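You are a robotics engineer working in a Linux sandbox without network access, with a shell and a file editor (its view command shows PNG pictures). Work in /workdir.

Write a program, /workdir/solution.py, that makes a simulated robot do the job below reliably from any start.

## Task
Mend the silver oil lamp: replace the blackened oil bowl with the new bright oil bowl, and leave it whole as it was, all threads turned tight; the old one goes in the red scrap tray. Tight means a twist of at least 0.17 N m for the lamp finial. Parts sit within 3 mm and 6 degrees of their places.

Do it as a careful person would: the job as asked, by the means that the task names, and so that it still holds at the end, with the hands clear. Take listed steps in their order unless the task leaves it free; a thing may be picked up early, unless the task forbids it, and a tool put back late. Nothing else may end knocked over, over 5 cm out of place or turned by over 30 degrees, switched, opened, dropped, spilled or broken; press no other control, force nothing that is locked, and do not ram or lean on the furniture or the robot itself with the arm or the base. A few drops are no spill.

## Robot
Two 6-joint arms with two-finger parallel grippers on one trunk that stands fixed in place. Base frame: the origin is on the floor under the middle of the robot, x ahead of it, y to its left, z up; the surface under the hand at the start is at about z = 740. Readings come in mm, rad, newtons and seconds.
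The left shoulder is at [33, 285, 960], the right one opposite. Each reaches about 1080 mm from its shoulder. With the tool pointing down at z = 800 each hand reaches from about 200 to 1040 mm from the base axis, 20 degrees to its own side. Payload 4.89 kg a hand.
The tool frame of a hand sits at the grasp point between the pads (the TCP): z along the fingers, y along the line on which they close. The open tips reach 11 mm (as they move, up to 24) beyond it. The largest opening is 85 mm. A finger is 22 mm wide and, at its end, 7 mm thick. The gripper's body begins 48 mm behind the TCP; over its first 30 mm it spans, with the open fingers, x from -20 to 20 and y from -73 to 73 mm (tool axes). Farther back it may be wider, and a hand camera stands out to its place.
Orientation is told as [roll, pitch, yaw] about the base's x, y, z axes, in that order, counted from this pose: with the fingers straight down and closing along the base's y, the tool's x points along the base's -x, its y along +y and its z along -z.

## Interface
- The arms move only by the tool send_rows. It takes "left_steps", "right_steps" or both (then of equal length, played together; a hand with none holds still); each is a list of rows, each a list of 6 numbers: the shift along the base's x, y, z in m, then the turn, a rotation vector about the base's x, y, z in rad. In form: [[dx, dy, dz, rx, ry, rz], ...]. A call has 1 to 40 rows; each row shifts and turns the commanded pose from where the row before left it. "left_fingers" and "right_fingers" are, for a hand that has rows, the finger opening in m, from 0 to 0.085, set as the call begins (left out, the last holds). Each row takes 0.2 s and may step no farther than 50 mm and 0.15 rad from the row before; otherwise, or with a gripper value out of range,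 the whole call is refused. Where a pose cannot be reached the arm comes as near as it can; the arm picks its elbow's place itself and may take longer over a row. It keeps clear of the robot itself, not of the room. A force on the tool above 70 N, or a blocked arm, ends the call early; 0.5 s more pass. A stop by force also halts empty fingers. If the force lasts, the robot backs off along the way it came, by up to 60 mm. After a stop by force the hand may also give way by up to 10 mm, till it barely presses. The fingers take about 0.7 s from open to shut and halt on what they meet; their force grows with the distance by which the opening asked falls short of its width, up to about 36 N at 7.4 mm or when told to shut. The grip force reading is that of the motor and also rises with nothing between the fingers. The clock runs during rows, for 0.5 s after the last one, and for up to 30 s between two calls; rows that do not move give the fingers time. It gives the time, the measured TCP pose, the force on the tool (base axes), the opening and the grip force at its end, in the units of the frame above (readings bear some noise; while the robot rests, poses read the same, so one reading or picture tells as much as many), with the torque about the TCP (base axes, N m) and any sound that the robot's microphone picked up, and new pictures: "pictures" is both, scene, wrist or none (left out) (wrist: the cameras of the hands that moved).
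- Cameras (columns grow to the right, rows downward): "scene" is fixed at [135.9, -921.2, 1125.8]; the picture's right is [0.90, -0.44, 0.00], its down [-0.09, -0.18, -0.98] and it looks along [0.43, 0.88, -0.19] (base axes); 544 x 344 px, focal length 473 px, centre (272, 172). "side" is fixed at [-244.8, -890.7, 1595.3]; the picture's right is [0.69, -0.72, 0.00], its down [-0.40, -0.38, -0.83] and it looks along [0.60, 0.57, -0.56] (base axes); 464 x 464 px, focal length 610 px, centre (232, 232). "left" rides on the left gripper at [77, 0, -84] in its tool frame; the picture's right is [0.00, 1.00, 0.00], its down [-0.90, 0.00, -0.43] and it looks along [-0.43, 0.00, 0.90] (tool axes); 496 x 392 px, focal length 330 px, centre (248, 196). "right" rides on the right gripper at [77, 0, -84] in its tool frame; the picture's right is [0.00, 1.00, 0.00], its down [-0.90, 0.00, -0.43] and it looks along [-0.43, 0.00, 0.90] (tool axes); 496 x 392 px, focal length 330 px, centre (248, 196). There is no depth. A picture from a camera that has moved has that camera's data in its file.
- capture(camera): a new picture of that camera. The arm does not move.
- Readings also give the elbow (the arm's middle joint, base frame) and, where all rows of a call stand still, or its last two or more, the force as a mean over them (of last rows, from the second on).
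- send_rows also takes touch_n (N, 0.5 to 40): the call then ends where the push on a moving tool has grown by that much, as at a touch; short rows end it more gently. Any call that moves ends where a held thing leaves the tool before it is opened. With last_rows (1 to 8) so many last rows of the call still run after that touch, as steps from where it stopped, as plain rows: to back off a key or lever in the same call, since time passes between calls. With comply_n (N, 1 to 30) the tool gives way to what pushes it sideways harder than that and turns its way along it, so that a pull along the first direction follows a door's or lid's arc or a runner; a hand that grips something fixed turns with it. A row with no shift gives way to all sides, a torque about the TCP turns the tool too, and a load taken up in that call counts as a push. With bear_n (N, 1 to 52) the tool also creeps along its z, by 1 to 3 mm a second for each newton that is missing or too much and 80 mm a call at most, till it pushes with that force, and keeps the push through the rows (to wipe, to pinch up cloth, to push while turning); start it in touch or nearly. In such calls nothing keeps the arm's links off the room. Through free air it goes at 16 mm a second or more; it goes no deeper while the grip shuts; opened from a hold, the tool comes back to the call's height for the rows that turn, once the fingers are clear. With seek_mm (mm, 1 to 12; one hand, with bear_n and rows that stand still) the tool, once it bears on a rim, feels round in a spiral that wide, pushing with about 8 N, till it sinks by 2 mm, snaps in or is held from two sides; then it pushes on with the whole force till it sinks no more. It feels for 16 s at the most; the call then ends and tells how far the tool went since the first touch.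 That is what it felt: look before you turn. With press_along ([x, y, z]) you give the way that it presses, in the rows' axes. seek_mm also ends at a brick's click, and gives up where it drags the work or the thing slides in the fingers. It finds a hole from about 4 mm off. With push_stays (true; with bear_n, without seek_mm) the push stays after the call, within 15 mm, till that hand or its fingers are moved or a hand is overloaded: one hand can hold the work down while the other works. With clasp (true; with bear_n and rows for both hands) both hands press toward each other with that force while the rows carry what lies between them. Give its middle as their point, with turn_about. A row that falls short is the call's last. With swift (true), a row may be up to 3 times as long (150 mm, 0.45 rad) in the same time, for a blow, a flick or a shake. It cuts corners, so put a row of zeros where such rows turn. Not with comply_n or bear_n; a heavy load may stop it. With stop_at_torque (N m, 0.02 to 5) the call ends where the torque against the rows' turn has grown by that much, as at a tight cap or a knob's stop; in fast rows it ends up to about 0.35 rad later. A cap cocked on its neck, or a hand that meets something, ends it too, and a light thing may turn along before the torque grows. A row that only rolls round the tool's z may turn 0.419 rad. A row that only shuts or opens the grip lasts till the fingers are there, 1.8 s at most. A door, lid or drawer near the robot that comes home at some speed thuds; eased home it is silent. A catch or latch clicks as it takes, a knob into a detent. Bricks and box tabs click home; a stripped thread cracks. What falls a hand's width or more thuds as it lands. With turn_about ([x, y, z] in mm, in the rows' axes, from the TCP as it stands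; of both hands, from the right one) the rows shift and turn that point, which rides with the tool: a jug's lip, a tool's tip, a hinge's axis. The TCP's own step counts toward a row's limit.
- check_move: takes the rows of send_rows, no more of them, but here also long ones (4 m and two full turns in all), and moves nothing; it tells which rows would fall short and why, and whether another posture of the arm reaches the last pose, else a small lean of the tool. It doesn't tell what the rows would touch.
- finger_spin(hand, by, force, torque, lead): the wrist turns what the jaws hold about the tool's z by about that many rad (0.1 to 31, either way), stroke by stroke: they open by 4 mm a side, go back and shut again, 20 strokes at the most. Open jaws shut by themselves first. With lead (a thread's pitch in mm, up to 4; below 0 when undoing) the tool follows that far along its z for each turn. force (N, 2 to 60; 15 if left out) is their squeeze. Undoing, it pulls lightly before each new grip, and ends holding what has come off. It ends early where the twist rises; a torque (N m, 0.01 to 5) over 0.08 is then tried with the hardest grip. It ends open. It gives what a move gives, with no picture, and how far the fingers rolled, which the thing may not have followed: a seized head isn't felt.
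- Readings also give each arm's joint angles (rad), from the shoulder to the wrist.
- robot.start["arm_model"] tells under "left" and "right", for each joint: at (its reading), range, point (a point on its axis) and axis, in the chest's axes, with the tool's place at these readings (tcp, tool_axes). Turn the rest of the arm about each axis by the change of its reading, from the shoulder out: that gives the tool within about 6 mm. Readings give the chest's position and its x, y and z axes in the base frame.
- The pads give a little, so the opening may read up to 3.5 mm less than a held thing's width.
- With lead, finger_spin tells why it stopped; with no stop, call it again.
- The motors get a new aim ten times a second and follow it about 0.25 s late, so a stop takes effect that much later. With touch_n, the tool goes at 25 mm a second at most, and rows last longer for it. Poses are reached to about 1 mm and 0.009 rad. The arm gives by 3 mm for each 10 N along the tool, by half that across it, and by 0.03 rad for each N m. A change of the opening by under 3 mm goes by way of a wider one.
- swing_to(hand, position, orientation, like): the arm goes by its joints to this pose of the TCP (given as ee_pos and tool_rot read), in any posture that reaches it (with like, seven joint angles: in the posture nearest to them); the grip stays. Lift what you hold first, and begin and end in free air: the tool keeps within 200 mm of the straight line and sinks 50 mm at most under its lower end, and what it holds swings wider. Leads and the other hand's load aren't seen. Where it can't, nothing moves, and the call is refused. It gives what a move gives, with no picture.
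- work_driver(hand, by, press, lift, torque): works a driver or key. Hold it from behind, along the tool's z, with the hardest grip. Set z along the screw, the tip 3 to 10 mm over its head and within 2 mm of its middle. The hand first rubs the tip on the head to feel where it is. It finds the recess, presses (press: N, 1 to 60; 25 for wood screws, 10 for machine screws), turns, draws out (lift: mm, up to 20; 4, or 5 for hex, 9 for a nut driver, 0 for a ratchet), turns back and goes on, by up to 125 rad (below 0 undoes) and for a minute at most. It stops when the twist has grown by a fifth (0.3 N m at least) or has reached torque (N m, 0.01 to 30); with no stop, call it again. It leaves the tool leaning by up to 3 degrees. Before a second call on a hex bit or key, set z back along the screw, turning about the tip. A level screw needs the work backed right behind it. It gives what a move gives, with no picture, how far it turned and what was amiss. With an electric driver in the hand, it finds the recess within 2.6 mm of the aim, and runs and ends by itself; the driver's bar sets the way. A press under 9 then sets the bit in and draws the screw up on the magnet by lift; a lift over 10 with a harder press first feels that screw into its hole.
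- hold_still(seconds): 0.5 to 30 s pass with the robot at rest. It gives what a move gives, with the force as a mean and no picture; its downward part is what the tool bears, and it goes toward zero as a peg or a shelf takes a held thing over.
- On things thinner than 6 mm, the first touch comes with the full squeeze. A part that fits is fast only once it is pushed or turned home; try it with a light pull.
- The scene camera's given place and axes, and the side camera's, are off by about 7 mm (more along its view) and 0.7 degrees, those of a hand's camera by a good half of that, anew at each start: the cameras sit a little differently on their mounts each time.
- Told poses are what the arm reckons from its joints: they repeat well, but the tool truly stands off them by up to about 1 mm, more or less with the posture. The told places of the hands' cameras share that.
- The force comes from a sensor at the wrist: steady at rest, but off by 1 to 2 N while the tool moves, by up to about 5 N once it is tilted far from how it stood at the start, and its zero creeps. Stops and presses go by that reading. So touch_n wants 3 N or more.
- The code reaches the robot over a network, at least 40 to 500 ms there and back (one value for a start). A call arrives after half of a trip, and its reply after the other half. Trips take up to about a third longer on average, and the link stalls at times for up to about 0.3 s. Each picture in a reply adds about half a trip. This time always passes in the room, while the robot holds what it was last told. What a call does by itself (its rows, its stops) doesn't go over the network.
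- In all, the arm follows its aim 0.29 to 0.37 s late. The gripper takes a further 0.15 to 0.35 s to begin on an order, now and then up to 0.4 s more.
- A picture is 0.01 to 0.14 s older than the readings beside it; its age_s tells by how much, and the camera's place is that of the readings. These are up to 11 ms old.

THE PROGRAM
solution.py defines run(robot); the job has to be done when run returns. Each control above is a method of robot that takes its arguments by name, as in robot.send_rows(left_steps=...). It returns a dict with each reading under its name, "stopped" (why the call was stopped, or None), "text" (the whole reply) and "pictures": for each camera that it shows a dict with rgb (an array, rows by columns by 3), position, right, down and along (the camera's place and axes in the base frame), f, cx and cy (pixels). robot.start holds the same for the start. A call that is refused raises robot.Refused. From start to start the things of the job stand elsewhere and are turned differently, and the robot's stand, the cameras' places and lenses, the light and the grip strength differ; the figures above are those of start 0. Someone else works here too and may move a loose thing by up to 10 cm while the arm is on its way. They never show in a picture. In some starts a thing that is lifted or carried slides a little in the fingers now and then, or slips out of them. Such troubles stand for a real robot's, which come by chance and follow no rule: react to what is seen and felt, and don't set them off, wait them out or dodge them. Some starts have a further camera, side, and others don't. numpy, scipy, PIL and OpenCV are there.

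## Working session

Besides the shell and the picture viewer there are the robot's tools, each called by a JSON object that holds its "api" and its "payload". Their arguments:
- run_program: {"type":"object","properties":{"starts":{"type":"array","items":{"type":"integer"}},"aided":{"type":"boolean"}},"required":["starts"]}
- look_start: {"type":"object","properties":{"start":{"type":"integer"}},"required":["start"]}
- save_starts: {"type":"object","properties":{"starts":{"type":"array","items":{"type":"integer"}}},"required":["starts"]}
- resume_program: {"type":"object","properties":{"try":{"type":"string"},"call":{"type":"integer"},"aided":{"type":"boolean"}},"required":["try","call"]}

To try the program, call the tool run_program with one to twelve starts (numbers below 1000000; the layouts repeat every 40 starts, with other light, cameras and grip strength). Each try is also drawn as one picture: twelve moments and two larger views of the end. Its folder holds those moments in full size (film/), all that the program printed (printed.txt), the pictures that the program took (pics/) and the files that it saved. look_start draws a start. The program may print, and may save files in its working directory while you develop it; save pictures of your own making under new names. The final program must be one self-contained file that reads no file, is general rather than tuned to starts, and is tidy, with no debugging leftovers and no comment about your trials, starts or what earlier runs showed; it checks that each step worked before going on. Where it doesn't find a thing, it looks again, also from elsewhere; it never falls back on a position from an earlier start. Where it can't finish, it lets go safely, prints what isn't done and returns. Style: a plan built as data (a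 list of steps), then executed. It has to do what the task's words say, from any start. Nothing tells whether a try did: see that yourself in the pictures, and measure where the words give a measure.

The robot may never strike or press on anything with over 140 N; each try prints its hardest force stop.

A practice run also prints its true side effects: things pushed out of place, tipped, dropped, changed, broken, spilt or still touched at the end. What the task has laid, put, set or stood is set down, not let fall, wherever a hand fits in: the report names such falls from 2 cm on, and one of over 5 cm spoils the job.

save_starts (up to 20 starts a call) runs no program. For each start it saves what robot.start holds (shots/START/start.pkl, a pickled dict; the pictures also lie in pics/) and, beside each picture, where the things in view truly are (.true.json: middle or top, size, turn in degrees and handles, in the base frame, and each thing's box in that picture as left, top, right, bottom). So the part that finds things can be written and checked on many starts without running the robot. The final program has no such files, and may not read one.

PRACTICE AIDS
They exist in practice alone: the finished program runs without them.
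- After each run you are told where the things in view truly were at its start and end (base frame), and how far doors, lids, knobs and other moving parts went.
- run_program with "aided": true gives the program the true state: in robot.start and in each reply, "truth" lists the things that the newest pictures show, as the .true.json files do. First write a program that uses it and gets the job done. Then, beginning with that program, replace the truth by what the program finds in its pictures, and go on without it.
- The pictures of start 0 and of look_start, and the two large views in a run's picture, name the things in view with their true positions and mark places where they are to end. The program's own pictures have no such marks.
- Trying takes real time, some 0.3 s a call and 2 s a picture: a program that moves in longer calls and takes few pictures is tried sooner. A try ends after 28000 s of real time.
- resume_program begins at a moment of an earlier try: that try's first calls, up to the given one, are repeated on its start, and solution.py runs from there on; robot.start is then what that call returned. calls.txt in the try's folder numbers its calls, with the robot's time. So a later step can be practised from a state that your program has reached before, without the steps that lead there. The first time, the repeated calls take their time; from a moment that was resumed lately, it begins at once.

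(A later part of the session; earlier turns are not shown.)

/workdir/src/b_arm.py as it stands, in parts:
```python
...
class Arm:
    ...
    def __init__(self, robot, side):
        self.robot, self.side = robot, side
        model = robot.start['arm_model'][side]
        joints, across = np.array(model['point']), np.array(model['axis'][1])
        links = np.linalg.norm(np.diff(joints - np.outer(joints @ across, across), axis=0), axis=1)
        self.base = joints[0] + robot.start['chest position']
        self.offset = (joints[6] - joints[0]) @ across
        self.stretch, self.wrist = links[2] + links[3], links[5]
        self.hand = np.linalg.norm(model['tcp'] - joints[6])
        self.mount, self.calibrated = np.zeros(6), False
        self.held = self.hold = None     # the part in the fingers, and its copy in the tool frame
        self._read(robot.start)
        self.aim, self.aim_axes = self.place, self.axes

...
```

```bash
        """Seek a standing thing in a view, at its last place and round centre; note where it is."""
        share, found = self.best_fit(view, [thing] if centre is None else [])
        if share < 0.7:
            guesses = scan([view], thing, thing.place if centre is None else centre, span)
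            guesses = [g for g in guesses
                       if (abs(self.on_board(g.place)[:2]) < BOARD_HALF + 90).all()]
            share, found = self.best_fit(view, guesses + [found] * bool(found))
        if share < SEEN:
            return False
        self.note(thing, found)
        return True

    def note(self, thing, found):
        if thing is self.foot:
            for part in self.stack:
                part.place = np.array([*found.place[:2], part.place[2]])
        thing.place, thing.axes = found.place, found.axes

    def viewpoint(self, arm, point, swing=0.0):
        """A pose from which the arm's camera overlooks the point, and how awkward it is."""
        angle = 0.09 if arm.held else 0.24
        sight = np.array([-np.sin(angle), 0, np.cos(angle)])
        options = []
        for distance, lean, aside in itertools.product((540, 470, 400), np.arange(0, 0.7, 0.1),
                                                       np.arange(-1.5, 1.6, 0.25)):
            yaw = self.board.yaw + aside
            axes = tool_axes(yaw, lean)
            place = point - axes @ (distance * sight + CAMERA_IN_TOOL)
            if place[2] > OVER_LAMP + 40 and arm.reaches(place, axes, 15):
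                cost = 2 * lean + abs(aside - swing) + (540 - distance) / 150
                options.append((cost, (place, yaw, lean)))
        return min(options, key=lambda option: option[0], default=(np.inf, None))

    def overviews(self, *points):
        """Views from high up: of the given points, then of the whole board from several sides."""
        points += tuple(self.board.place + s * self.board.axes[:, 1] for s in (0, 180, -180))
        for swing, point in itertools.product((0.0, 0.75, -0.75), points):
            _, pose = self.viewpoint(self.arm, np.array([*point[:2], BOARD_Z]), swing)
            if pose:
                self.travel(*pose, opening=None if self.arm.held else 85)
                yield self.arm.look()

    def search(self, thing):
        """Find a thing that is not where it was."""
        if not any(self.spot(thing, view, self.board.place, 400)
                   for view in self.overviews(thing.place)):
            raise Failure(f'the {thing.name} is nowhere to be seen standing')

    def study_hold(self, view):
        """See how the held part sits in the fingers; gives its tilt."""
        arm, part = self.arm, self.arm.held
        loose = dict(spread=np.array([4, 1, 4, 0.005, 0.08, 0.1]), frame=arm.axes)
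        share, found = self.best_fit(view, [part], **loose)
        if share < 0.7:
            guesses = [part.at(part.place + arm.axes @ [x, 0, z])
                       for x, z in itertools.product((-6, 0, 6), (0, 7, 14))]
            share, found = self.best_fit(view, guesses, **loose)
        if share < SEEN:
            return np.inf
        self.note(part, found)
        arm.attach(part)
        return np.arccos(min(1.0, part.axes[2, 2]))

    # Getting about.

    def clearance(self, arm, place, axes, handled=()):
        """The least gap between the hand in this pose and all but the handled things."""
        centres = np.vstack([place + HAND_BALLS[:, :3] @ axes.T, arm.wrist_joints(place, axes)])
        radii = np.array([*HAND_BALLS[:, 3], 55, 55, 55])
        posts = [(t.place, np.linalg.norm(t.shape.plan, axis=1).max(), t.place[2], t.place[2] + 40)
                 for t in self.known() if t not in handled and t is not arm.held]
        if self.foot.place is not None and self.foot not in handled:
            posts.append((self.foot.place, 16, BOARD_Z, ROD_TOP))
        z = centres[:, 2]
        gaps = [np.maximum.reduce([apart(centres, middle) - radius, low - z, z - high])
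                for middle, radius, low, high in posts]
        away, along, height = self.on_board(centres).T
        leaflet = 0.87 * (BOARD_HALF[0] + 35 - away) + 0.5 * height
        heaps = 0.7 * (BOARD_HALF[1] - abs(along) + np.maximum(height - 40, 20))
        gaps += [np.maximum(leaflet, height - 255), np.maximum(heaps, height - 140)]
        return (np.min(gaps, axis=0) - radii).min()

    def travel(self, place, yaw, lean=0.0, opening=None):
        """Take the hand to a pose, as high as the things on the way ask."""
        arm = self.arm
        heading = arm.heading(place, tool_axes(yaw, lean))
        yaw = heading + wrap(yaw - heading)
        way = np.linspace(arm.aim, place, int(apart(arm.aim, place) / 15) + 2)
        turns = [tool_axes(*pair) for pair in np.linspace((arm.yaw, arm.lean), (yaw, lean), 5)]
        for point in way:
            point[2] = max(point[2], HOVER)
            if arm.held and apart(point, self.foot.place) < 115:
                point[2] = max(point[2], ROD_TOP + 14 + arm.place[2] - arm.held.place[2])
            while (point[2] < OVER_LAMP + 40
                   and min(self.clearance(arm, point, axes) for axes in turns) < 12):
                point[2] += 8
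        heights = ndimage.maximum_filter1d(way[:, 2], 3)
        way[:, 2] = np.minimum(np.maximum.accumulate(heights),
                               np.maximum.accumulate(heights[::-1])[::-1])
        arm.follow([*way, place], yaw, lean, opening)

    def withdraw(self, arm):
        """Take a hand up and out to its own side."""
        side = np.sign(arm.base[1])
        rest = np.array([arm.base[0] + 380, arm.base[1] + side * 200, BOARD_Z + 400])
        inward = (arm.base - arm.aim) * [1, 1, 0]
        if arm.aim[2] < OVER_LAMP + 80:
            self.arm = arm
            place = np.array([*arm.aim[:2], OVER_LAMP + 90])
            while not arm.reaches(place, spare=15):
                place += 0.03 * inward
            self.travel(place, arm.heading(place))
        arm.follow([rest], arm.heading(rest), 0.0)

    def use(self, arm):
        """Work with this arm from now on, the other one out of its way."""
        if arm is not self.arm:
            self.withdraw(next(other for other in self.arms if other is not arm))
            self.arm = arm

    def stance(self, arm, part, lean, handled):
        """The best yaw for gripping a part where it stands, and how awkward that is."""
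        options = [(np.inf, 0.0)]
        top = ROD_TOP + 14 + part.grip if self.foot in handled else HOVER
        for twist in np.arange(-2.4, 2.5, 0.3):
            yaw = arm.heading(part.place) + twist
            place, axes = part.grip_place(yaw, lean), tool_axes(yaw, lean)
            if arm.reaches(place, axes) and arm.reaches(np.array([*place[:2], top]), axes):
                cramped = max(0, 25 - self.clearance(arm, place, axes, handled))
                options.append((cramped ** 2 / 10 + 3 * abs(twist) + 100 * lean, yaw))
        return min(options)

    def calibrate(self):
        """Learn how the working hand's camera is mounted, from views round the lamp's axis."""
        arm, top = self.arm, self.stack[-1] if self.stack else self.collar
        marks = [self.foot] + [part for part in self.stack if part is not self.collar]
        low = (top.place[2] if self.stack else top.seat) + top.grip + 4
        high = next((z for z in OVER_LAMP + np.array([60, 40, 20]) if arm.reaches(self.on_axis(z))),
                    OVER_LAMP)
        views = []
        for height, twist in ((high, -1.3), (high, 1.8), (low, np.pi - MOST_TWIST),
                              (low, -MOST_TWIST)):
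            yaw = arm.heading(self.foot.place) + twist
            if views:
                arm.roll(yaw - arm.yaw)
                arm.go(self.on_axis(arm.aim[2]))
                if arm.feel(height - arm.aim[2]):
                    raise Setback('the hand touched something over the lamp')
                view, before = arm.look(), self.foot.place
                if not self.spot(self.foot, view) or apart(before, self.foot.place) > 25:
                    raise Setback('the lamp is not where it was')
            else:
                view = self.hover(self.foot, height, yaw, opening=60)
            views.append(view)
            fitted, shares, arm.mount = fit(views, marks, [self.collar] * (self.collar in self.stack),
                                            mount=arm.mount, reaches=(12, 7, 4, 2, 1, 1))
            for mark, found in zip(marks, fitted):
                self.note(mark, found)
        if min(shares) < SEEN:
            arm.mount = np.zeros(6)
            raise Setback('the views of the lamp do not agree')
        arm.calibrated = True

    def hover(self, thing, height, yaw, lean=0.0, opening=None):
        """Go over a thing, and after it if it has moved; gives a view that shows it."""
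        for _ in range(4):
            place = np.array([*thing.place[:2], height])
            place[:2] -= tool_axes(yaw, lean)[:2, 2] * (height - thing.place[2] - 25) / np.cos(lean)
            before = thing.place
            self.travel(place, yaw, lean, opening)
            view = self.arm.look()
            if not self.spot(thing, view):
                self.search(thing)
            elif apart(before, thing.place) < 15:
                return view
            if apart(before, thing.place) > 30:
                raise Setback(f'the {thing.name} has been moved')
        raise Setback(f'the {thing.name} does not show from close by')

    # Handling the parts.

    def pick(self, part, goal=None):
        """Grip a part where it stands, in a way that also suits the goal."""
        on_rod = part in self.stack
        handled = [part, self.foot, *self.stack] if on_rod else [part, self.tray]
        options = []
        for arm, lean in itertools.product(self.arms, (0.0, 0.2, 0.35, 0.45, 0.55, 0.65)):
            cost, yaw = self.stance(arm, part, lean, handled)
            if goal is not None:
                cost += min(1000, self.stance(arm, part.at(goal), lean, [part, self.tray])[0])
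            options.append((cost + 15 * (arm is not self.arm), arm, yaw, lean))
        cost, arm, yaw, lean = min(options, key=lambda option: option[0])
        if cost == np.inf:
            raise Failure(f'the {part.name} is out of reach')
        self.use(arm)
        if not arm.calibrated:
            self.calibrate()
        if on_rod:
            view = self.hover(self.foot, OVER_LAMP - 20 * (part is not self.finial), yaw,
                              opening=part.opening)
            share, found = self.best_fit(view, [part] + scan([view], part, part.place, 70, 1))
            if share < SEEN or apart(found.place, self.foot.place) > 3:
                raise Slipped(f'the {part.name} does not show on the rod')
            self.note(part, found.at(part.place))
            self.seat_yaws.setdefault(part.seat, part.yaw)
        else:
            self.hover(part, HOVER, yaw, lean, part.opening)
        place = part.grip_place(yaw, lean)
        arm.follow([np.array([*place[:2], arm.aim[2]])], yaw, lean)
        if arm.feel(place[2] - arm.aim[2]):
            raise Setback(f'the fingers met something on the way to the {part.name}')
        mark, before = self.foot if on_rod and not lean else part, part.place
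        if not self.spot(mark, arm.look()) or apart(before, part.place) > 5:
            raise Setback(f'the {part.name} is not between the fingers')
        arm.settle(part.grip_place(yaw, lean))
        self.close_on(part)

    def close_on(self, part):
        arm = self.arm
        arm.shut()
        if abs(arm.width - part.width) > 3:
            arm.let_go(part.opening)
            raise Setback(f'the fingers did not close on the {part.name}')
        across = arm.axes[:, 1]
        part.place = part.place - across * ((part.place - arm.place) @ across)
        arm.attach(part)

    def slide_along_rod(self, height, slow=0.0):
        """Move the held part along the rod till its underside is at height, easing it if it binds."""
        arm, part = self.arm, self.arm.held
        for _ in range(6):
            rise = height - part.place[2]
            if not arm.feel(rise - slow / 2, slow) or abs(height - part.place[2]) < 2.5:
                return
            arm.settle(arm.place + self.foot.place - part.place)
            arm.send([[*np.clip(0.25 * arm.force[:2], -1, 1) / 1000, 0, 0, 0, 0]])
        arm.let_go(part.opening)
        raise Slipped(f'the {part.name} binds on the rod')

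    def lift(self):
        arm, part = self.arm, self.arm.held
        if part in self.stack:
            self.slide_along_rod(ROD_TOP + 18)
            self.stack.remove(part)
        else:
            arm.rise(HOVER)

    def set_down(self, place):
        """Lower the held part onto a place till it touches, let go, and see that it stands."""
        arm, part = self.arm, self.arm.held
        arm.go(arm.aim + (place - part.place) * [1, 1, 0])
        for _ in range(3):
            touched = arm.feel(place[2] - 8 - part.place[2], slow=16, touch=3.5)
            if touched and part.place[2] < place[2] + 4:
                break
        if not touched or part.place[2] > place[2] + 18:
            raise Setback(f'the {part.name} did not come to rest where it should')
        arm.let_go(part.opening)
        part.place, part.axes = np.array([*part.place[:2], place[2]]), turn(part.yaw * UP)
        arm.go(arm.aim - arm.aim_axes[:, 2] * (HOVER - arm.aim[2]) / np.cos(arm.lean))
        if not self.spot(part, arm.look()):
            raise Slipped(f'the {part.name} does not stand where it was put')

    def free_place(self, part, taken):
        """A roomy place on the board near the lamp that the working arm reaches well."""
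        places = level_grid(self.board.place, BOARD_Z, 350, 10).reshape(-1, 3)
        margin = (BOARD_HALF - abs(self.on_board(places)[:, :2])).min(1) - part.shape.radius
        others = [(t.place, np.linalg.norm(t.shape.plan, axis=1).max())
                  for t in self.known() if t is not part] + [(place, 0) for place in taken]
        room = np.min([apart(places, middle) - radius for middle, radius in others], axis=0)
        merit = (np.minimum(np.minimum(room - part.shape.radius, 2 * margin), 85)
                 - 0.08 * apart(places, self.foot.place) - 0.04 * apart(places, self.arm.base))
        for place in places[np.argsort(-merit)][:np.sum(margin > 15) // 2]:
            if self.arm.reaches(np.array([*place[:2], HOVER]), spare=25):
                return place
        raise Failure(f'there is no room on the board for the {part.name}')

    def to_board(self):
        arm, part = self.arm, self.arm.held
        lean, taken = round(arm.lean / 0.05) * 0.05, []
        for _ in range(6):
            place = self.free_place(part, taken)
            _, yaw = self.stance(arm, part.at(place), lean, [part])
            back = tool_axes(yaw, lean) @ [part.shape.radius - 12, 0, -80]
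            self.travel(np.array([*(place + back)[:2], HOVER + 10]), yaw, lean)
            view = arm.look()
            self.study_hold(view)
            view.cover(view.hidden, part.points())
            patch = level_grid(place, BOARD_Z, part.shape.radius + 20, 2)
            strange = sample((1 - view.layers['navy']) * (1 - view.hidden), view.project(patch))
            strange = ndimage.binary_opening(strange > 0.8, iterations=3)
            if not strange.any():
                return self.set_down(place)
            taken += list(patch[strange][::10])
        raise Failure(f'no clear place was found for the {part.name}')

    def to_tray(self):
        arm, part = self.arm, self.arm.held
        lean = round(arm.lean / 0.05) * 0.05
        cost, yaw = self.stance(arm, part.at(self.tray.place), lean, [part, self.tray])
        if cost == np.inf:
            self.to_board()
            raise Setback('the tray is out of reach with this grip')
        self.study_hold(self.hover(self.tray, HOVER, yaw, lean))
        self.set_down(np.array([*self.tray.place[:2], TRAY_FLOOR]))
        if not self.in_tray(part):
            raise Slipped(f'the {part.name} is not in the tray')

    def in_tray(self, part):
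        return (abs((part.place - self.tray.place) @ self.tray.axes)[:2] < 28).all()

    def to_rod(self):
        arm, part = self.arm, self.arm.held
        if abs(arm.lean) > 0.1 or not arm.reaches(self.on_axis(ROD_TOP + 14 + part.grip)):
            self.to_board()
            raise Setback(f'the {part.name} needs an upright grip')
        for _ in range(4):
            yaw = self.yaw_on_rod(part)
            view = self.hover(self.foot, ROD_TOP + 14 + arm.place[2] - part.place[2], yaw)
            if self.study_hold(view) > 0.06 or abs(arm.width - part.width) > 2:
                break
            arm.follow([arm.aim + self.on_axis(ROD_TOP + 3) - part.place], self.yaw_on_rod(part), 0.0)
            arm.settle(arm.place + self.foot.place - part.place)
            if self.enter_rod():
                self.stack.append(part)
                if part is not self.finial:
                    self.slide_along_rod(part.seat, slow=12)
                    self.leave_on_rod()
                return
            arm.rise(arm.place[2] + 14)
        self.to_board()
        raise Setback(f'the {part.name} sat askew in the fingers')

    def yaw_on_rod(self, part):
        """The hand's yaw that turns the held part as the one on its seat was turned at first."""
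        heading = self.arm.heading(self.foot.place)
        if part is self.finial:
            return heading + MOST_TWIST
        twist = self.arm.yaw + self.seat_yaws[part.seat] - part.yaw - heading
        return heading + np.clip(wrap(twist, TURN / max(part.shape.folds, 1)), -MOST_TWIST, MOST_TWIST)

    def enter_rod(self):
        """Lower the held part's bore over the rod's tip, feeling for it if need be."""
        arm, part = self.arm, self.arm.held
        arm.feel(-12, slow=12, touch=3.5)
        if part.place[2] > ROD_TOP - 2.5:
            arm.send([STILL] * 3, bear_n=6, seek_mm=4)
        return part.place[2] < ROD_TOP - 2.5

    def leave_on_rod(self):
        """Let go of the part on its seat, and see that it sits there."""
        arm, part = self.arm, self.arm.held
        arm.let_go(part.opening)
        part.place, part.axes = self.on_axis(part.seat), turn(part.yaw * UP)
        arm.rise(OVER_LAMP - 20)
        if not self.sits_on_rod(part, arm.look()):
            raise Slipped(f'the {part.name} does not show on its seat')

    def sits_on_rod(self, part, view):
        seat = self.on_axis(part.seat)
        guesses = [part.at(seat, turn(part.yaw * UP))] + scan([view], part, seat, 70, 1)
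        share, found = self.best_fit(view, guesses)
        if share < SEEN or apart(found.place, seat) > 2.5:
            return False
        self.note(part, found)
        return True

    def recover(self, part):
        """Find a part that got away: back on the rod, in the tray or on the board."""
        arm = self.arm
        arm.let_go(part.opening)
        if part in self.stack:
            self.stack.remove(part)
        part.place, part.axes = np.array([*part.place[:2], BOARD_Z]), turn(part.yaw * UP)
        if apart(part.place, self.foot.place) < 20:
            view = self.hover(self.foot, OVER_LAMP, arm.yaw)
            if self.sits_on_rod(part, view):
                return self.stack.append(part)
        arm.rise(HOVER)
        if not self.spot(part, arm.look()):
            self.search(part)
        if self.in_tray(part):
            part.place = np.array([*part.place[:2], TRAY_FLOOR])

    # The finial's thread.

    def grip_finial(self, twist):
        """Centre the open hand on the lamp's axis with the wrist rolled by twist, and shut it."""
        arm, finial = self.arm, self.finial
        height = finial.place[2] + finial.grip + 2
        yaw = arm.heading(self.foot.place) + twist
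        if apart(arm.place, self.foot.place) > 4 or abs(arm.aim[2] - height) > 6:
            self.hover(self.foot, OVER_LAMP, yaw, opening=finial.opening)
            arm.go(self.on_axis(OVER_LAMP))
            if arm.feel(height - arm.aim[2]):
                raise Setback('the fingers met something on the way to the finial')
        arm.roll(yaw - arm.yaw, (height - arm.aim[2]) * UP)
        if not self.spot(self.foot, arm.look()) or apart(arm.place, self.foot.place) > 6:
            raise Setback('the lamp is not under the hand')
        arm.settle(self.foot.place)
        self.close_on(finial)

    def twist_finial(self, angle, step, **options):
        """Turn the held finial along its thread, pressing so that the lamp stands firm.

        Gives how far it was turned.
        """
        arm, before = self.arm, self.arm.yaw
        arm.press(2.5)
        stopped = arm.roll(angle, angle / TURN * PITCH * UP, step, **options)
        if not stopped:
            arm.press(-2.5)
        return arm.yaw - before

    def release_finial(self, height):
        self.arm.let_go(self.finial.width + 12)
        self.finial.place, self.finial.axes = self.on_axis(height), np.eye(3)

    def finial_holds(self):
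        """Try the held finial with a light pull."""
        before = self.arm.aim
        holds = self.arm.feel(3.5, slow=3.5, touch=4) or self.arm.force[2] < -4.5
        self.arm.go(before)
        return holds

    # The steps of the plan.

    def survey(self):
        """Find the board, the lamp with its old bowl, the new bowl and the tray."""
        views = [View(picture) for picture in self.start['pictures'].values()]
        boards = scan(views, self.board, np.array([650, 0, BOARD_Z]), 750, 1)
        if not boards:
            raise Failure('the work board is nowhere to be seen')
        self.note_board(boards[0])
        self.use(min(self.arms, key=lambda arm: self.viewpoint(arm, self.board.place)[0]
                     + apart(arm.base, self.board.place) / 1000))
        wanted = {self.old_bowl: BOWL_SEAT, self.new_bowl: BOARD_Z, self.tray: BOARD_Z}
        for view in self.overviews():
            wanted = {thing: z for thing, z in wanted.items()
                      if not self.spot(thing, view, np.array([*self.board.place[:2], z]), 400)}
            if not wanted:
                break
        else:
            raise Failure(f'the {next(iter(wanted)).name} is nowhere to be seen')
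        self.foot.place = np.array([*self.old_bowl.place[:2], BOARD_Z])
        self.collar.place, self.finial.place = self.on_axis(COLLAR_SEAT), self.on_axis(FINIAL_SEAT)
        self.stack = [self.old_bowl, self.collar, self.finial]

    def note_board(self, found):
        outward = bearing(found.place)
        self.note(self.board, found.at(found.place, turn((outward + wrap(found.yaw - outward, np.pi)) * UP)))

    def take_aim(self):
        """Bring the nearer hand to the lamp and measure both lamp and camera."""
        self.use(min(self.arms, key=lambda arm: apart(arm.base, self.foot.place)
                     - 100 * (arm is self.arm and arm.reaches(self.on_axis(OVER_LAMP), spare=100))))
        self.calibrate()

    def unscrew(self):
        finial = self.finial
        for _ in range(14):
            height = finial.place[2]
            self.grip_finial(-MOST_TWIST)
            height += self.twist_finial(2 * MOST_TWIST, 0.2 if height == FINIAL_SEAT else 0.4) / TURN * PITCH
            if height > THREAD_START and not self.finial_holds():
                return
            self.release_finial(min(height, THREAD_START))
        raise Failure('the finial does not come off')

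    def carry(self, name, deliver):
        """Pick a part up, unless it is in hand, and deliver it."""
        part = getattr(self, name)
        try:
            if self.arm.held is not part:
                self.pick(part, self.tray.place if deliver is Job.to_tray else None)
            self.lift()
            deliver(self)
        except Slipped:
            self.recover(part)
            raise

    def screw_down(self):
        """Run the finial down its thread till it begins to bite."""
        finial = self.finial
        height = THREAD_START if self.arm.held else finial.place[2]
        for _ in range(14):
            if not self.arm.held:
                self.grip_finial(MOST_TWIST)
            near_seat = height < FINIAL_SEAT + 1.4
            turned = self.twist_finial(-2 * MOST_TWIST, 0.15 if near_seat else 0.3, stop_at_torque=0.1)
            height = max(FINIAL_SEAT, height + turned / TURN * PITCH)
            self.release_finial(height)
            if turned > 0.1 - 2 * MOST_TWIST and self.tighten():
                return
        raise Failure('the finial does not get tight')

    def tighten(self):
        """Turn the finial on in small steps; True once it resists with the wanted twist."""
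        arm, height = self.arm, self.finial.place[2]
        arm.follow([arm.aim], arm.yaw, 0.0)
        self.grip_finial(1.2)
        arm.press(3.5)
        twists = []
        while len(twists) < 30 and np.mean(twists[-2:] or 0) < TIGHT - 0.015:
            arm.roll(-0.07)
            twists.append(arm.torque)
            if len(twists) > 7 and max(twists) < 0.08:
                break
        arm.press(-3.5)
        tight = max(twists) > TIGHT - 0.02
        self.release_finial(FINIAL_SEAT if tight else height)
        return tight

    def inspect(self):
        """Look the lamp over, and take the hand away."""
        view = self.hover(self.foot, OVER_LAMP, self.arm.yaw, opening=60)
        for part in self.stack:
            share, found = self.best_fit(view, [part])
            if part is not self.collar and (share < SEEN or apart(found.place, self.foot.place) > 2.5):
                raise Failure(f'the {part.name} does not sit in its place')
        self.withdraw(self.arm)

    def give_up(self):
        """Put down what is held and take the hand away."""
        arm = self.arm
        if arm is None:
            return
        if arm.held and arm.held not in self.stack:
            self.to_board()
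        arm.let_go(max(arm.width, 45))
        self.withdraw(arm)


PLAN = [
    ('find the lamp, the bright bowl and the scrap tray', Job.survey),
    ('measure the lamp from close by', Job.take_aim),
    ('unscrew the finial', Job.unscrew),
    ('stand the finial on the board', Job.carry, 'finial', Job.to_board),
    ('stand the collar on the board', Job.carry, 'collar', Job.to_board),
    ('lay the blackened bowl in the scrap tray', Job.carry, 'old_bowl', Job.to_tray),
    ('put the bright bowl on the rod', Job.carry, 'new_bowl', Job.to_rod),
    ('put the collar back on the rod', Job.carry, 'collar', Job.to_rod),
    ('put the finial back on the rod', Job.carry, 'finial', Job.to_rod),
    ('screw the finial tight', Job.screw_down),
    ('check the lamp and take the hands away', Job.inspect),
]


def perform(job, action, arguments):
    for _ in range(ATTEMPTS):
        try:
            return action(job, *arguments)
        except Setback as setback:
            reason = str(setback)
            print(f'Setback: {reason}.')
    raise Failure(reason)


def run(robot):
    job = Job(robot)
    for index, (_, action, *arguments) in enumerate(PLAN):
        try:
            perform(job, action, arguments)
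        except (Failure, robot.Refused) as failure:
            print(f'Stopped: {failure}.')
            print('Not done: ' + '; '.join(step[0] for step in PLAN[index:]) + '.')
            try:
                job.give_up()
            except (Failure, Setback, robot.Refused) as trouble:
                print(f'The hand could not be cleared: {trouble}.')
            return
    print('The lamp is mended and the blackened bowl is in the scrap tray.')
EOF
cat > src/dev.py <<'EOF'


# ======== DEV HOOK (not part of the final program) ========
import builtins as _b, pickle as _pk, traceback as _tb, time as _tm
np.set_printoptions(suppress=True, linewidth=250, precision=1)
_f = open('log.txt', 'w'); _shots = []; _J = [None]; _T = [0.0]; _d = [0]
def _log(*a): _b.print('%6.1f' % _T[0], ' ' * _d[0] + ' '.join(str(x) for x in a), file=_f, flush=True)
def print(*a): _log('PRINT', *a); _b.print('%.0f' % _T[0], *a)
_N = {'lamp foot': 'foot', 'bright oil bowl': 'new', 'blackened oil bowl': 'old', 'fluted lamp collar': 'col', 'lamp finial': 'fin', 'scrap tray': 'tray'}
class _R:
    def __init__(s, r):
        s.r = r; s.Refused = r.Refused; s.last = r.start; s.n = 0
        s.start = {k: v for k, v in r.start.items() if k != 'truth'}
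    def __getattr__(s, k): return getattr(s.r, k)
    def send_rows(s, **kw):
        o = s.r.send_rows(**kw); s.last = o; _T[0] = o['time_s']; s.n += 1
        h = 'left' if 'left_steps' in kw else 'right'; rows = np.array(kw[h + '_steps']); t = rows.sum(0)
        ex = [l[:110] for l in o['text'].split('\n') if not l.startswith(('time_s', 'left_', 'right_', 'chest', 'truth')) and 'allow' not in l and l.strip()]
        _log('#%d' % s.n, h[0], len(rows), t[:3] * 1000, '%.2f' % t[5], *['%s=%s' % (k.split('_')[-1] if 'fing' in k else k, round(v, 4)) for k, v in kw.items() if 'steps' not in k],
             '->', np.array(o[h + '_ee_pos']), 'j7 %.2f' % o[h + '_joint angles'][6], 'F', np.array(o[h + '_wrist_force']), 'Tz', o[h + '_ft_torque'][2], 'w', o[h + '_gripper_width'], *ex)
        return {k: v for k, v in o.items() if k != 'truth'}
    def capture(s, camera):
        o = s.r.capture(camera=camera); j = _J[0]; s.n += 1
        tr = [t for t in o.get('truth', []) if t['name'] in _N]
        _log('#%d' % s.n, 'PIC', len(_shots), *['%s %d,%d,%d y%d t%d;' % (_N[t['name']], *(t.get('centre') or t['top'])[:2], t.get('foot_top_z', [752])[0], t['yaw'], t.get('tilt', 0)) for t in tr])
        p = dict(o['pictures'][camera]); p['rgb'] = cv2.imencode('.png', np.asarray(p['rgb'], np.uint8))[1]
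        _shots.append(dict(cam=camera, n=s.n, pic=p, truth=tr, last={k: v for k, v in s.last.items() if k not in ('pictures', 'truth', 'text')}, mount=j.arm.mount.copy() if j.arm else None,
                           held=j.arm and j.arm.held and j.arm.held.name, stack=[t.name for t in j.stack], where=[f.name for f in _tb.extract_stack()[-7:-2]],
                           things={t.name: (t.place.copy(), t.axes.copy()) for t in j.known() + [j.board] if t.place is not None}))
        return {k: v for k, v in o.items() if k != 'truth'}
def _s(x):
    if isinstance(x, Thing): return '%s %s y%.1f t%.1f' % (x.name, x.place, np.degrees(x.yaw) + 90, np.degrees(np.arccos(min(1, x.axes[2, 2]))))
    if isinstance(x, (float, np.floating)): return '%.2f' % x
    if isinstance(x, (tuple, list)): return '(' + ', '.join(_s(y) for y in x) + ')'
    if isinstance(x, View): return 'V'
    if isinstance(x, Arm): return x.side
    return getattr(x, '__name__', str(x))
def _wrapm(name, args=True):
    g = getattr(Job, name)
    def w(self, *a, **k):
        _J[0] = self
        if args: _log('>' + name, *[_s(x) for x in a])
        _d[0] += 1
        try: r = g(self, *a, **k)
        finally: _d[0] -= 1
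        if name == 'calibrate': _log('MOUNT', self.arm.mount * [1, 1, 1, 1e3, 1e3, 1e3], *[_s(t) for t in [self.foot] + self.stack])
        if name == 'study_hold': _log('HOLD', self.arm.hold.place)
        if r is not None and not isinstance(r, View) and r != (0, None): _log('<' + name, _s(r))
        return r
    w.__name__ = name
    setattr(Job, name, w); return g, w
_M = dict(_wrapm(n) for n in 'survey take_aim unscrew carry screw_down inspect give_up tighten recover to_rod to_tray to_board set_down pick calibrate search withdraw enter_rod finial_holds stand_up'.split() if hasattr(Job, n))
for _n in 'best_fit study_hold sits_on_rod'.split(): _wrapm(_n, False)
PLAN = [tuple(_M.get(x, x) if callable(x) else x for x in st) for st in PLAN]
_fit = fit
def fit(views, things, *a, **k):
    r = _fit(views, things, *a, **k)
    if k.get('mount') is not None: _log('calib', _s(r[0]), _s(r[1]), r[2] * [1, 1, 1, 1e3, 1e3, 1e3])
    return r
_run = run
def run(robot):
    try: _run(_R(robot))
    except Exception: print(_tb.format_exc()[-900:])
    finally:
        _log('cpu', _tm.process_time()); _pk.dump(_shots, open('shots.pkl', 'wb'))
EOF
cat > mk.sh <<'EOF'
cd /workdir; cat src/a_see.py src/b_arm.py src/c_job.py > main.py
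if [ "$1" = clean ]; then cp main.py solution.py; else cat main.py src/dev.py $1 > solution.py; fi
python3 -m pyflakes main.py 2>/dev/null; python3 -c "import ast;ast.parse(open('/workdir/solution.py').read())"; wc -l main.py
EOF
sh mk.sh; cat > t_smoke.py <<'EOF'
import pickle,numpy as np,time
import main as M
class Rb:
    class Refused(Exception): pass
    def __init__(s,n): s.start=pickle.load(open(f'shots/{n}/start.pkl','rb'))
for n in (0,9):
    j=M.Job(Rb(n));a=j.arms[0];print(a.base,a.offset,a.stretch,a.wrist,a.hand,a.yaw,a.lean,a.heading(a.place))
    a.aim_axes=M.tool_axes(.3,.2);print(a.yaw,a.lean,a.aim_axes[:,2])
    views=[M.View(p) for p in j.start['pictures'].values()]
    j.note_board(M.scan(views,j.board,np.array([650,0,752.]),750,1)[0])
    t=time.time();print([j.viewpoint(a,j.board.place) for a in j.arms],time.time()-t)
EOF
python3 t_smoke.py
```

```text
1119 main.py
[ 60.  419.8 960. ] -134.06167999999997 817.064500774168 141.4906169738415 142.00007042251772 -0.001999999999999863 -0.0 -0.19397940367258845
0.30000000000000027 0.19999999999999998 [ 0.18979606  0.0587108  -0.98006658]
[(np.float64(0.0), (array([ 456.64058173,  -94.        , 1192.52250642]), np.float64(0.0), np.float64(0.0))), (np.float64(0.0), (array([ 456.64058173,  -94.        , 1192.52250642]), np.float64(0.0), np.float64(0.0)))] 0.02960824966430664
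[ 60.  420.1 959.9] -133.98753 817.013382920293 141.4417889631816 142.00003521126322 5.551115123125783e-17 -0.002 -0.02421700261528084
0.2999999999999999 0.19999999999999998 [ 0.18979606  0.0587108  -0.98006658]
[(np.float64(0.4), (array([ 795.95622056,  -48.89037847, 1173.53784407]), np.float64(0.7999999999999998), np.float64(0.2))), (np.float64(0.2), (array([ 825.75594026,  -18.20743809, 1185.19434258]), np.float64(0.7999999999999998), np.float64(0.1)))] 0.026771068572998047
```

```bash
cd /workdir && python3 - <<'EOF'
s=open('src/b_arm.py').read()
s=s.replace("""        self.stretch, self.wrist = links[2] + links[3], links[5]
        self.hand = np.linalg.norm(model['tcp'] - joints[6])
""","""        self.stretch = links[2] + links[3]
        self.wrist, self.hand = abs(model['axis'][5:] @ (model['tcp'] - joints[5]))
""")
open('src/b_arm.py','w').write(s)
EOF
sh mk.sh; wc -l src/*.py; python3 t_smoke.py
```

```text
1119 main.py
  285 src/a_see.py
  183 src/b_arm.py
  651 src/c_job.py
   65 src/dev.py
 1184 total
[ 60.  419.8 960. ] -134.06167999999997 817.064500774168 100.09640999999996 242.05491999999998 -0.001999999999999863 -0.0 -0.19397940367258845
0.29999999999999993 0.19999999999999998 [ 0.18979606  0.0587108  -0.98006658]
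[(np.float64(0.0), (array([ 456.64058173,  -94.        , 1192.52250642]), np.float64(0.0), np.float64(0.0))), (np.float64(0.0), (array([ 456.64058173,  -94.        , 1192.52250642]), np.float64(0.0), np.float64(0.0)))] 0.02725386619567871
[ 60.  420.1 959.9] -133.98753 817.013382920293 100.07024000000007 242.00019999999998 1.3877787807814457e-16 -0.002 -0.02421700261528084
0.3000000000000001 0.19999999999999998 [ 0.18979606  0.0587108  -0.98006658]
[(np.float64(0.8500000000000001), (array([ 739.18597818,  -43.69107344, 1157.66947876]), np.float64(0.5499999999999998), np.float64(0.30000000000000004))), (np.float64(0.4), (array([ 795.95622056,  -48.89037847, 1173.53784407]), np.float64(0.7999999999999998), np.float64(0.2)))] 0.026127099990844727
```

{"api": "run_program", "payload": {"starts": [0,9,2], "aided": true}}

```text
start 0: the program ran to its end; ended at 154 s after 73 calls; force stops 0; side effects: lamp finial is still touched; picture: runs/011_start0/film.png
truly, at the start (base frame, mm): lamp foot middle [433.0, -93.0, 846.0], turned -82.0 degrees; lamp stem middle [433.0, -93.0, 825.0], turned -82.0 degrees; bright oil bowl middle [640.0, 42.0, 769.0], turned -47.0 degrees; fluted lamp collar middle [433.0, -93.0, 914.0], turned -82.0 degrees; lamp finial middle [433.0, -93.0, 949.0], turned -82.0 degrees; blackened oil bowl middle [433.0, -93.0, 883.0], turned -82.0 degrees; scrap tray top [505.0, -260.0, 756.0], turned -90.0 degrees; blue work t-shirt middle [699.0, 340.0, 790.0], its own corners (two of the hem, then the upper outer ends) [[656.0, 241.0, 746.0], [675.0, 274.0, 745.0], [739.0, 244.0, 774.0], [724.0, 244.0, 748.0]], the middle of its top edge [720.0, 399.0, 822.0], 13% lying open; folded blue t-shirt middle [745.0, -586.0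, 769.0], turned -90.0 degrees; folded blue t-shirt middle [759.0, -584.0, 749.0], turned -91.0 degrees; washing basket middle [785.0, 344.0, 770.0], turned -90.0 degrees
truly, at the end (base frame, mm): lamp foot middle [435.0, -94.0, 846.0], turned -80.0 degrees; lamp stem middle [435.0, -94.0, 825.0], turned -80.0 degrees; bright oil bowl middle [640.0, 42.0, 769.0], turned -47.0 degrees; fluted lamp collar middle [435.0, -94.0, 914.0], turned -80.0 degrees; lamp finial middle [435.0, -94.0, 956.0], turned 34.0 degrees; blackened oil bowl middle [435.0, -94.0, 883.0], turned -80.0 degrees; scrap tray top [505.0, -260.0, 756.0], turned -90.0 degrees; blue work board middle [515.0, -100.0, 746.0], turned -90.0 degrees; red scrap tray middle [505.0, -260.0, 764.0], turned -90.0 degrees; lamp leaflet middle [835.0, -174.0, 873.0], turned -96.0 degrees
154 Traceback (most recent call last):
  File "solution.py", line 1181, in run
    try: _run(_R(robot))
         ~~~~^^^^^^^^^^^
  File "solution.py", line 1110, in run
    perform(job, action, arguments)
    ~~~~~~~^^^^^^^^^^^^^^^^^^^^^^^^
  File "solution.py", line 1099, in perform
    return action(job, *arguments)
  File "solution.py", line 1163, in w
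    try: r = g(self, *a, **k)
             ~^^^^^^^^^^^^^^^
  File "solution.py", line 1012, in unscrew
    if height > THREAD_START and not self.finial_holds():
                                     ~~~~~~~~~~~~~~~~~^^
  File "solution.py", line 1167, in w
    if r is not None and not isinstance(r, View) and r != (0, None): _log('<' + name, _s(r))
                                                     ^^^^^^^^^^^^^^
ValueError: The truth value of an array with more than one element is ambiguous. Use a.any() or a.all()

start 9: the program ran to its end; ended at 147 s after 75 calls; force stops 0; side effects: lamp finial is still touched; picture: runs/011_start9/film.png
truly, at the start (base frame, mm): lamp foot middle [803.0, 35.0, 846.0], turned -34.0 degrees; lamp stem middle [803.0, 35.0, 825.0], turned -34.0 degrees; bright oil bowl middle [926.0, 175.0, 769.0], turned -5.0 degrees; fluted lamp collar middle [803.0, 35.0, 914.0], turned -34.0 degrees; lamp finial middle [803.0, 35.0, 949.0], turned -34.0 degrees; blackened oil bowl middle [803.0, 35.0, 883.0], turned -34.0 degrees; scrap tray top [1001.0, -74.0, 756.0], turned -45.0 degrees; blue work t-shirt middle [713.0, 487.0, 790.0], its own corners (two of the hem, then the upper outer ends) [[753.0, 387.0, 746.0], [743.0, 423.0, 745.0], [810.0, 447.0, 774.0], [799.0, 437.0, 748.0]], the middle of its top edge [687.0, 544.0, 822.0], 13% lying open
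truly, at the end (base frame, mm): lamp foot middle [803.0, 36.0, 846.0], turned -34.0 degrees; lamp stem middle [803.0, 36.0, 825.0], turned -34.0 degrees; bright oil bowl middle [926.0, 175.0, 769.0], turned -5.0 degrees; fluted lamp collar middle [803.0, 36.0, 914.0], turned -34.0 degrees; lamp finial middle [803.0, 36.0, 956.0], turned 92.0 degrees; blackened oil bowl middle [803.0, 36.0, 883.0], turned -34.0 degrees; scrap tray top [1001.0, -74.0, 756.0], turned -45.0 degrees; blue work board middle [894.0, 46.0, 746.0], turned -45.0 degrees; red scrap tray middle [1001.0, -74.0, 764.0], turned -45.0 degrees; lamp leaflet middle [1182.0, 243.0, 873.0], turned -34.0 degrees
147 Traceback (most recent call last):
  File "solution.py", line 1181, in run
    try: _run(_R(robot))
         ~~~~^^^^^^^^^^^
  File "solution.py", line 1110, in run
    perform(job, action, arguments)
    ~~~~~~~^^^^^^^^^^^^^^^^^^^^^^^^
  File "solution.py", line 1099, in perform
    return action(job, *arguments)
  File "solution.py", line 1163, in w
    try: r = g(self, *a, **k)
             ~^^^^^^^^^^^^^^^
  File "solution.py", line 1012, in unscrew
    if height > THREAD_START and not self.finial_holds():
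                                     ~~~~~~~~~~~~~~~~~^^
  File "solution.py", line 1167, in w
    if r is not None and not isinstance(r, View) and r != (0, None): _log('<' + name, _s(r))
                                                     ^^^^^^^^^^^^^^
ValueError: The truth value of an array with more than one element is ambiguous. Use a.any() or a.all()

start 2: the program ran to its end; ended at 146 s after 81 calls; force stops 0; side effects: lamp finial is still touched; picture: runs/011_start2/film.png
truly, at the start (base frame, mm): lamp foot middle [330.0, -13.0, 846.0], turned -75.0 degrees; lamp stem middle [330.0, -13.0, 825.0], turned -75.0 degrees; bright oil bowl middle [465.0, -62.0, 769.0], turned 9.0 degrees; fluted lamp collar middle [330.0, -13.0, 914.0], turned -75.0 degrees; lamp finial middle [330.0, -13.0, 949.0], turned -75.0 degrees; blackened oil bowl middle [330.0, -13.0, 883.0], turned -75.0 degrees; scrap tray top [405.0, -210.0, 756.0], turned -90.0 degrees
truly, at the end (base frame, mm): lamp foot middle [332.0, -11.0, 846.0], turned -71.0 degrees; lamp stem middle [332.0, -11.0, 825.0], turned -71.0 degrees; bright oil bowl middle [465.0, -62.0, 769.0], turned 9.0 degrees; fluted lamp collar middle [332.0, -11.0, 914.0], turned -71.0 degrees; lamp finial middle [332.0, -11.0, 956.0], turned 48.0 degrees; blackened oil bowl middle [332.0, -11.0, 883.0], turned -71.0 degrees; scrap tray top [405.0, -210.0, 756.0], turned -90.0 degrees; blue work board middle [415.0, -50.0, 746.0], turned -90.0 degrees; red scrap tray middle [405.0, -210.0, 764.0], turned -90.0 degrees; lamp leaflet middle [762.0, -54.0, 873.0], turned -100.0 degrees
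146 Traceback (most recent call last):
  File "solution.py", line 1181, in run
    try: _run(_R(robot))
         ~~~~^^^^^^^^^^^
  File "solution.py", line 1110, in run
    perform(job, action, arguments)
    ~~~~~~~^^^^^^^^^^^^^^^^^^^^^^^^
  File "solution.py", line 1099, in perform
    return action(job, *arguments)
  File "solution.py", line 1163, in w
    try: r = g(self, *a, **k)
             ~^^^^^^^^^^^^^^^
  File "solution.py", line 1012, in unscrew
    if height > THREAD_START and not self.finial_holds():
                                     ~~~~~~~~~~~~~~~~~^^
  File "solution.py", line 1167, in w
    if r is not None and not isinstance(r, View) and r != (0, None): _log('<' + name, _s(r))
                                                     ^^^^^^^^^^^^^^
ValueError: The truth value of an array with more than one element is ambiguous. Use a.any() or a.all()
```

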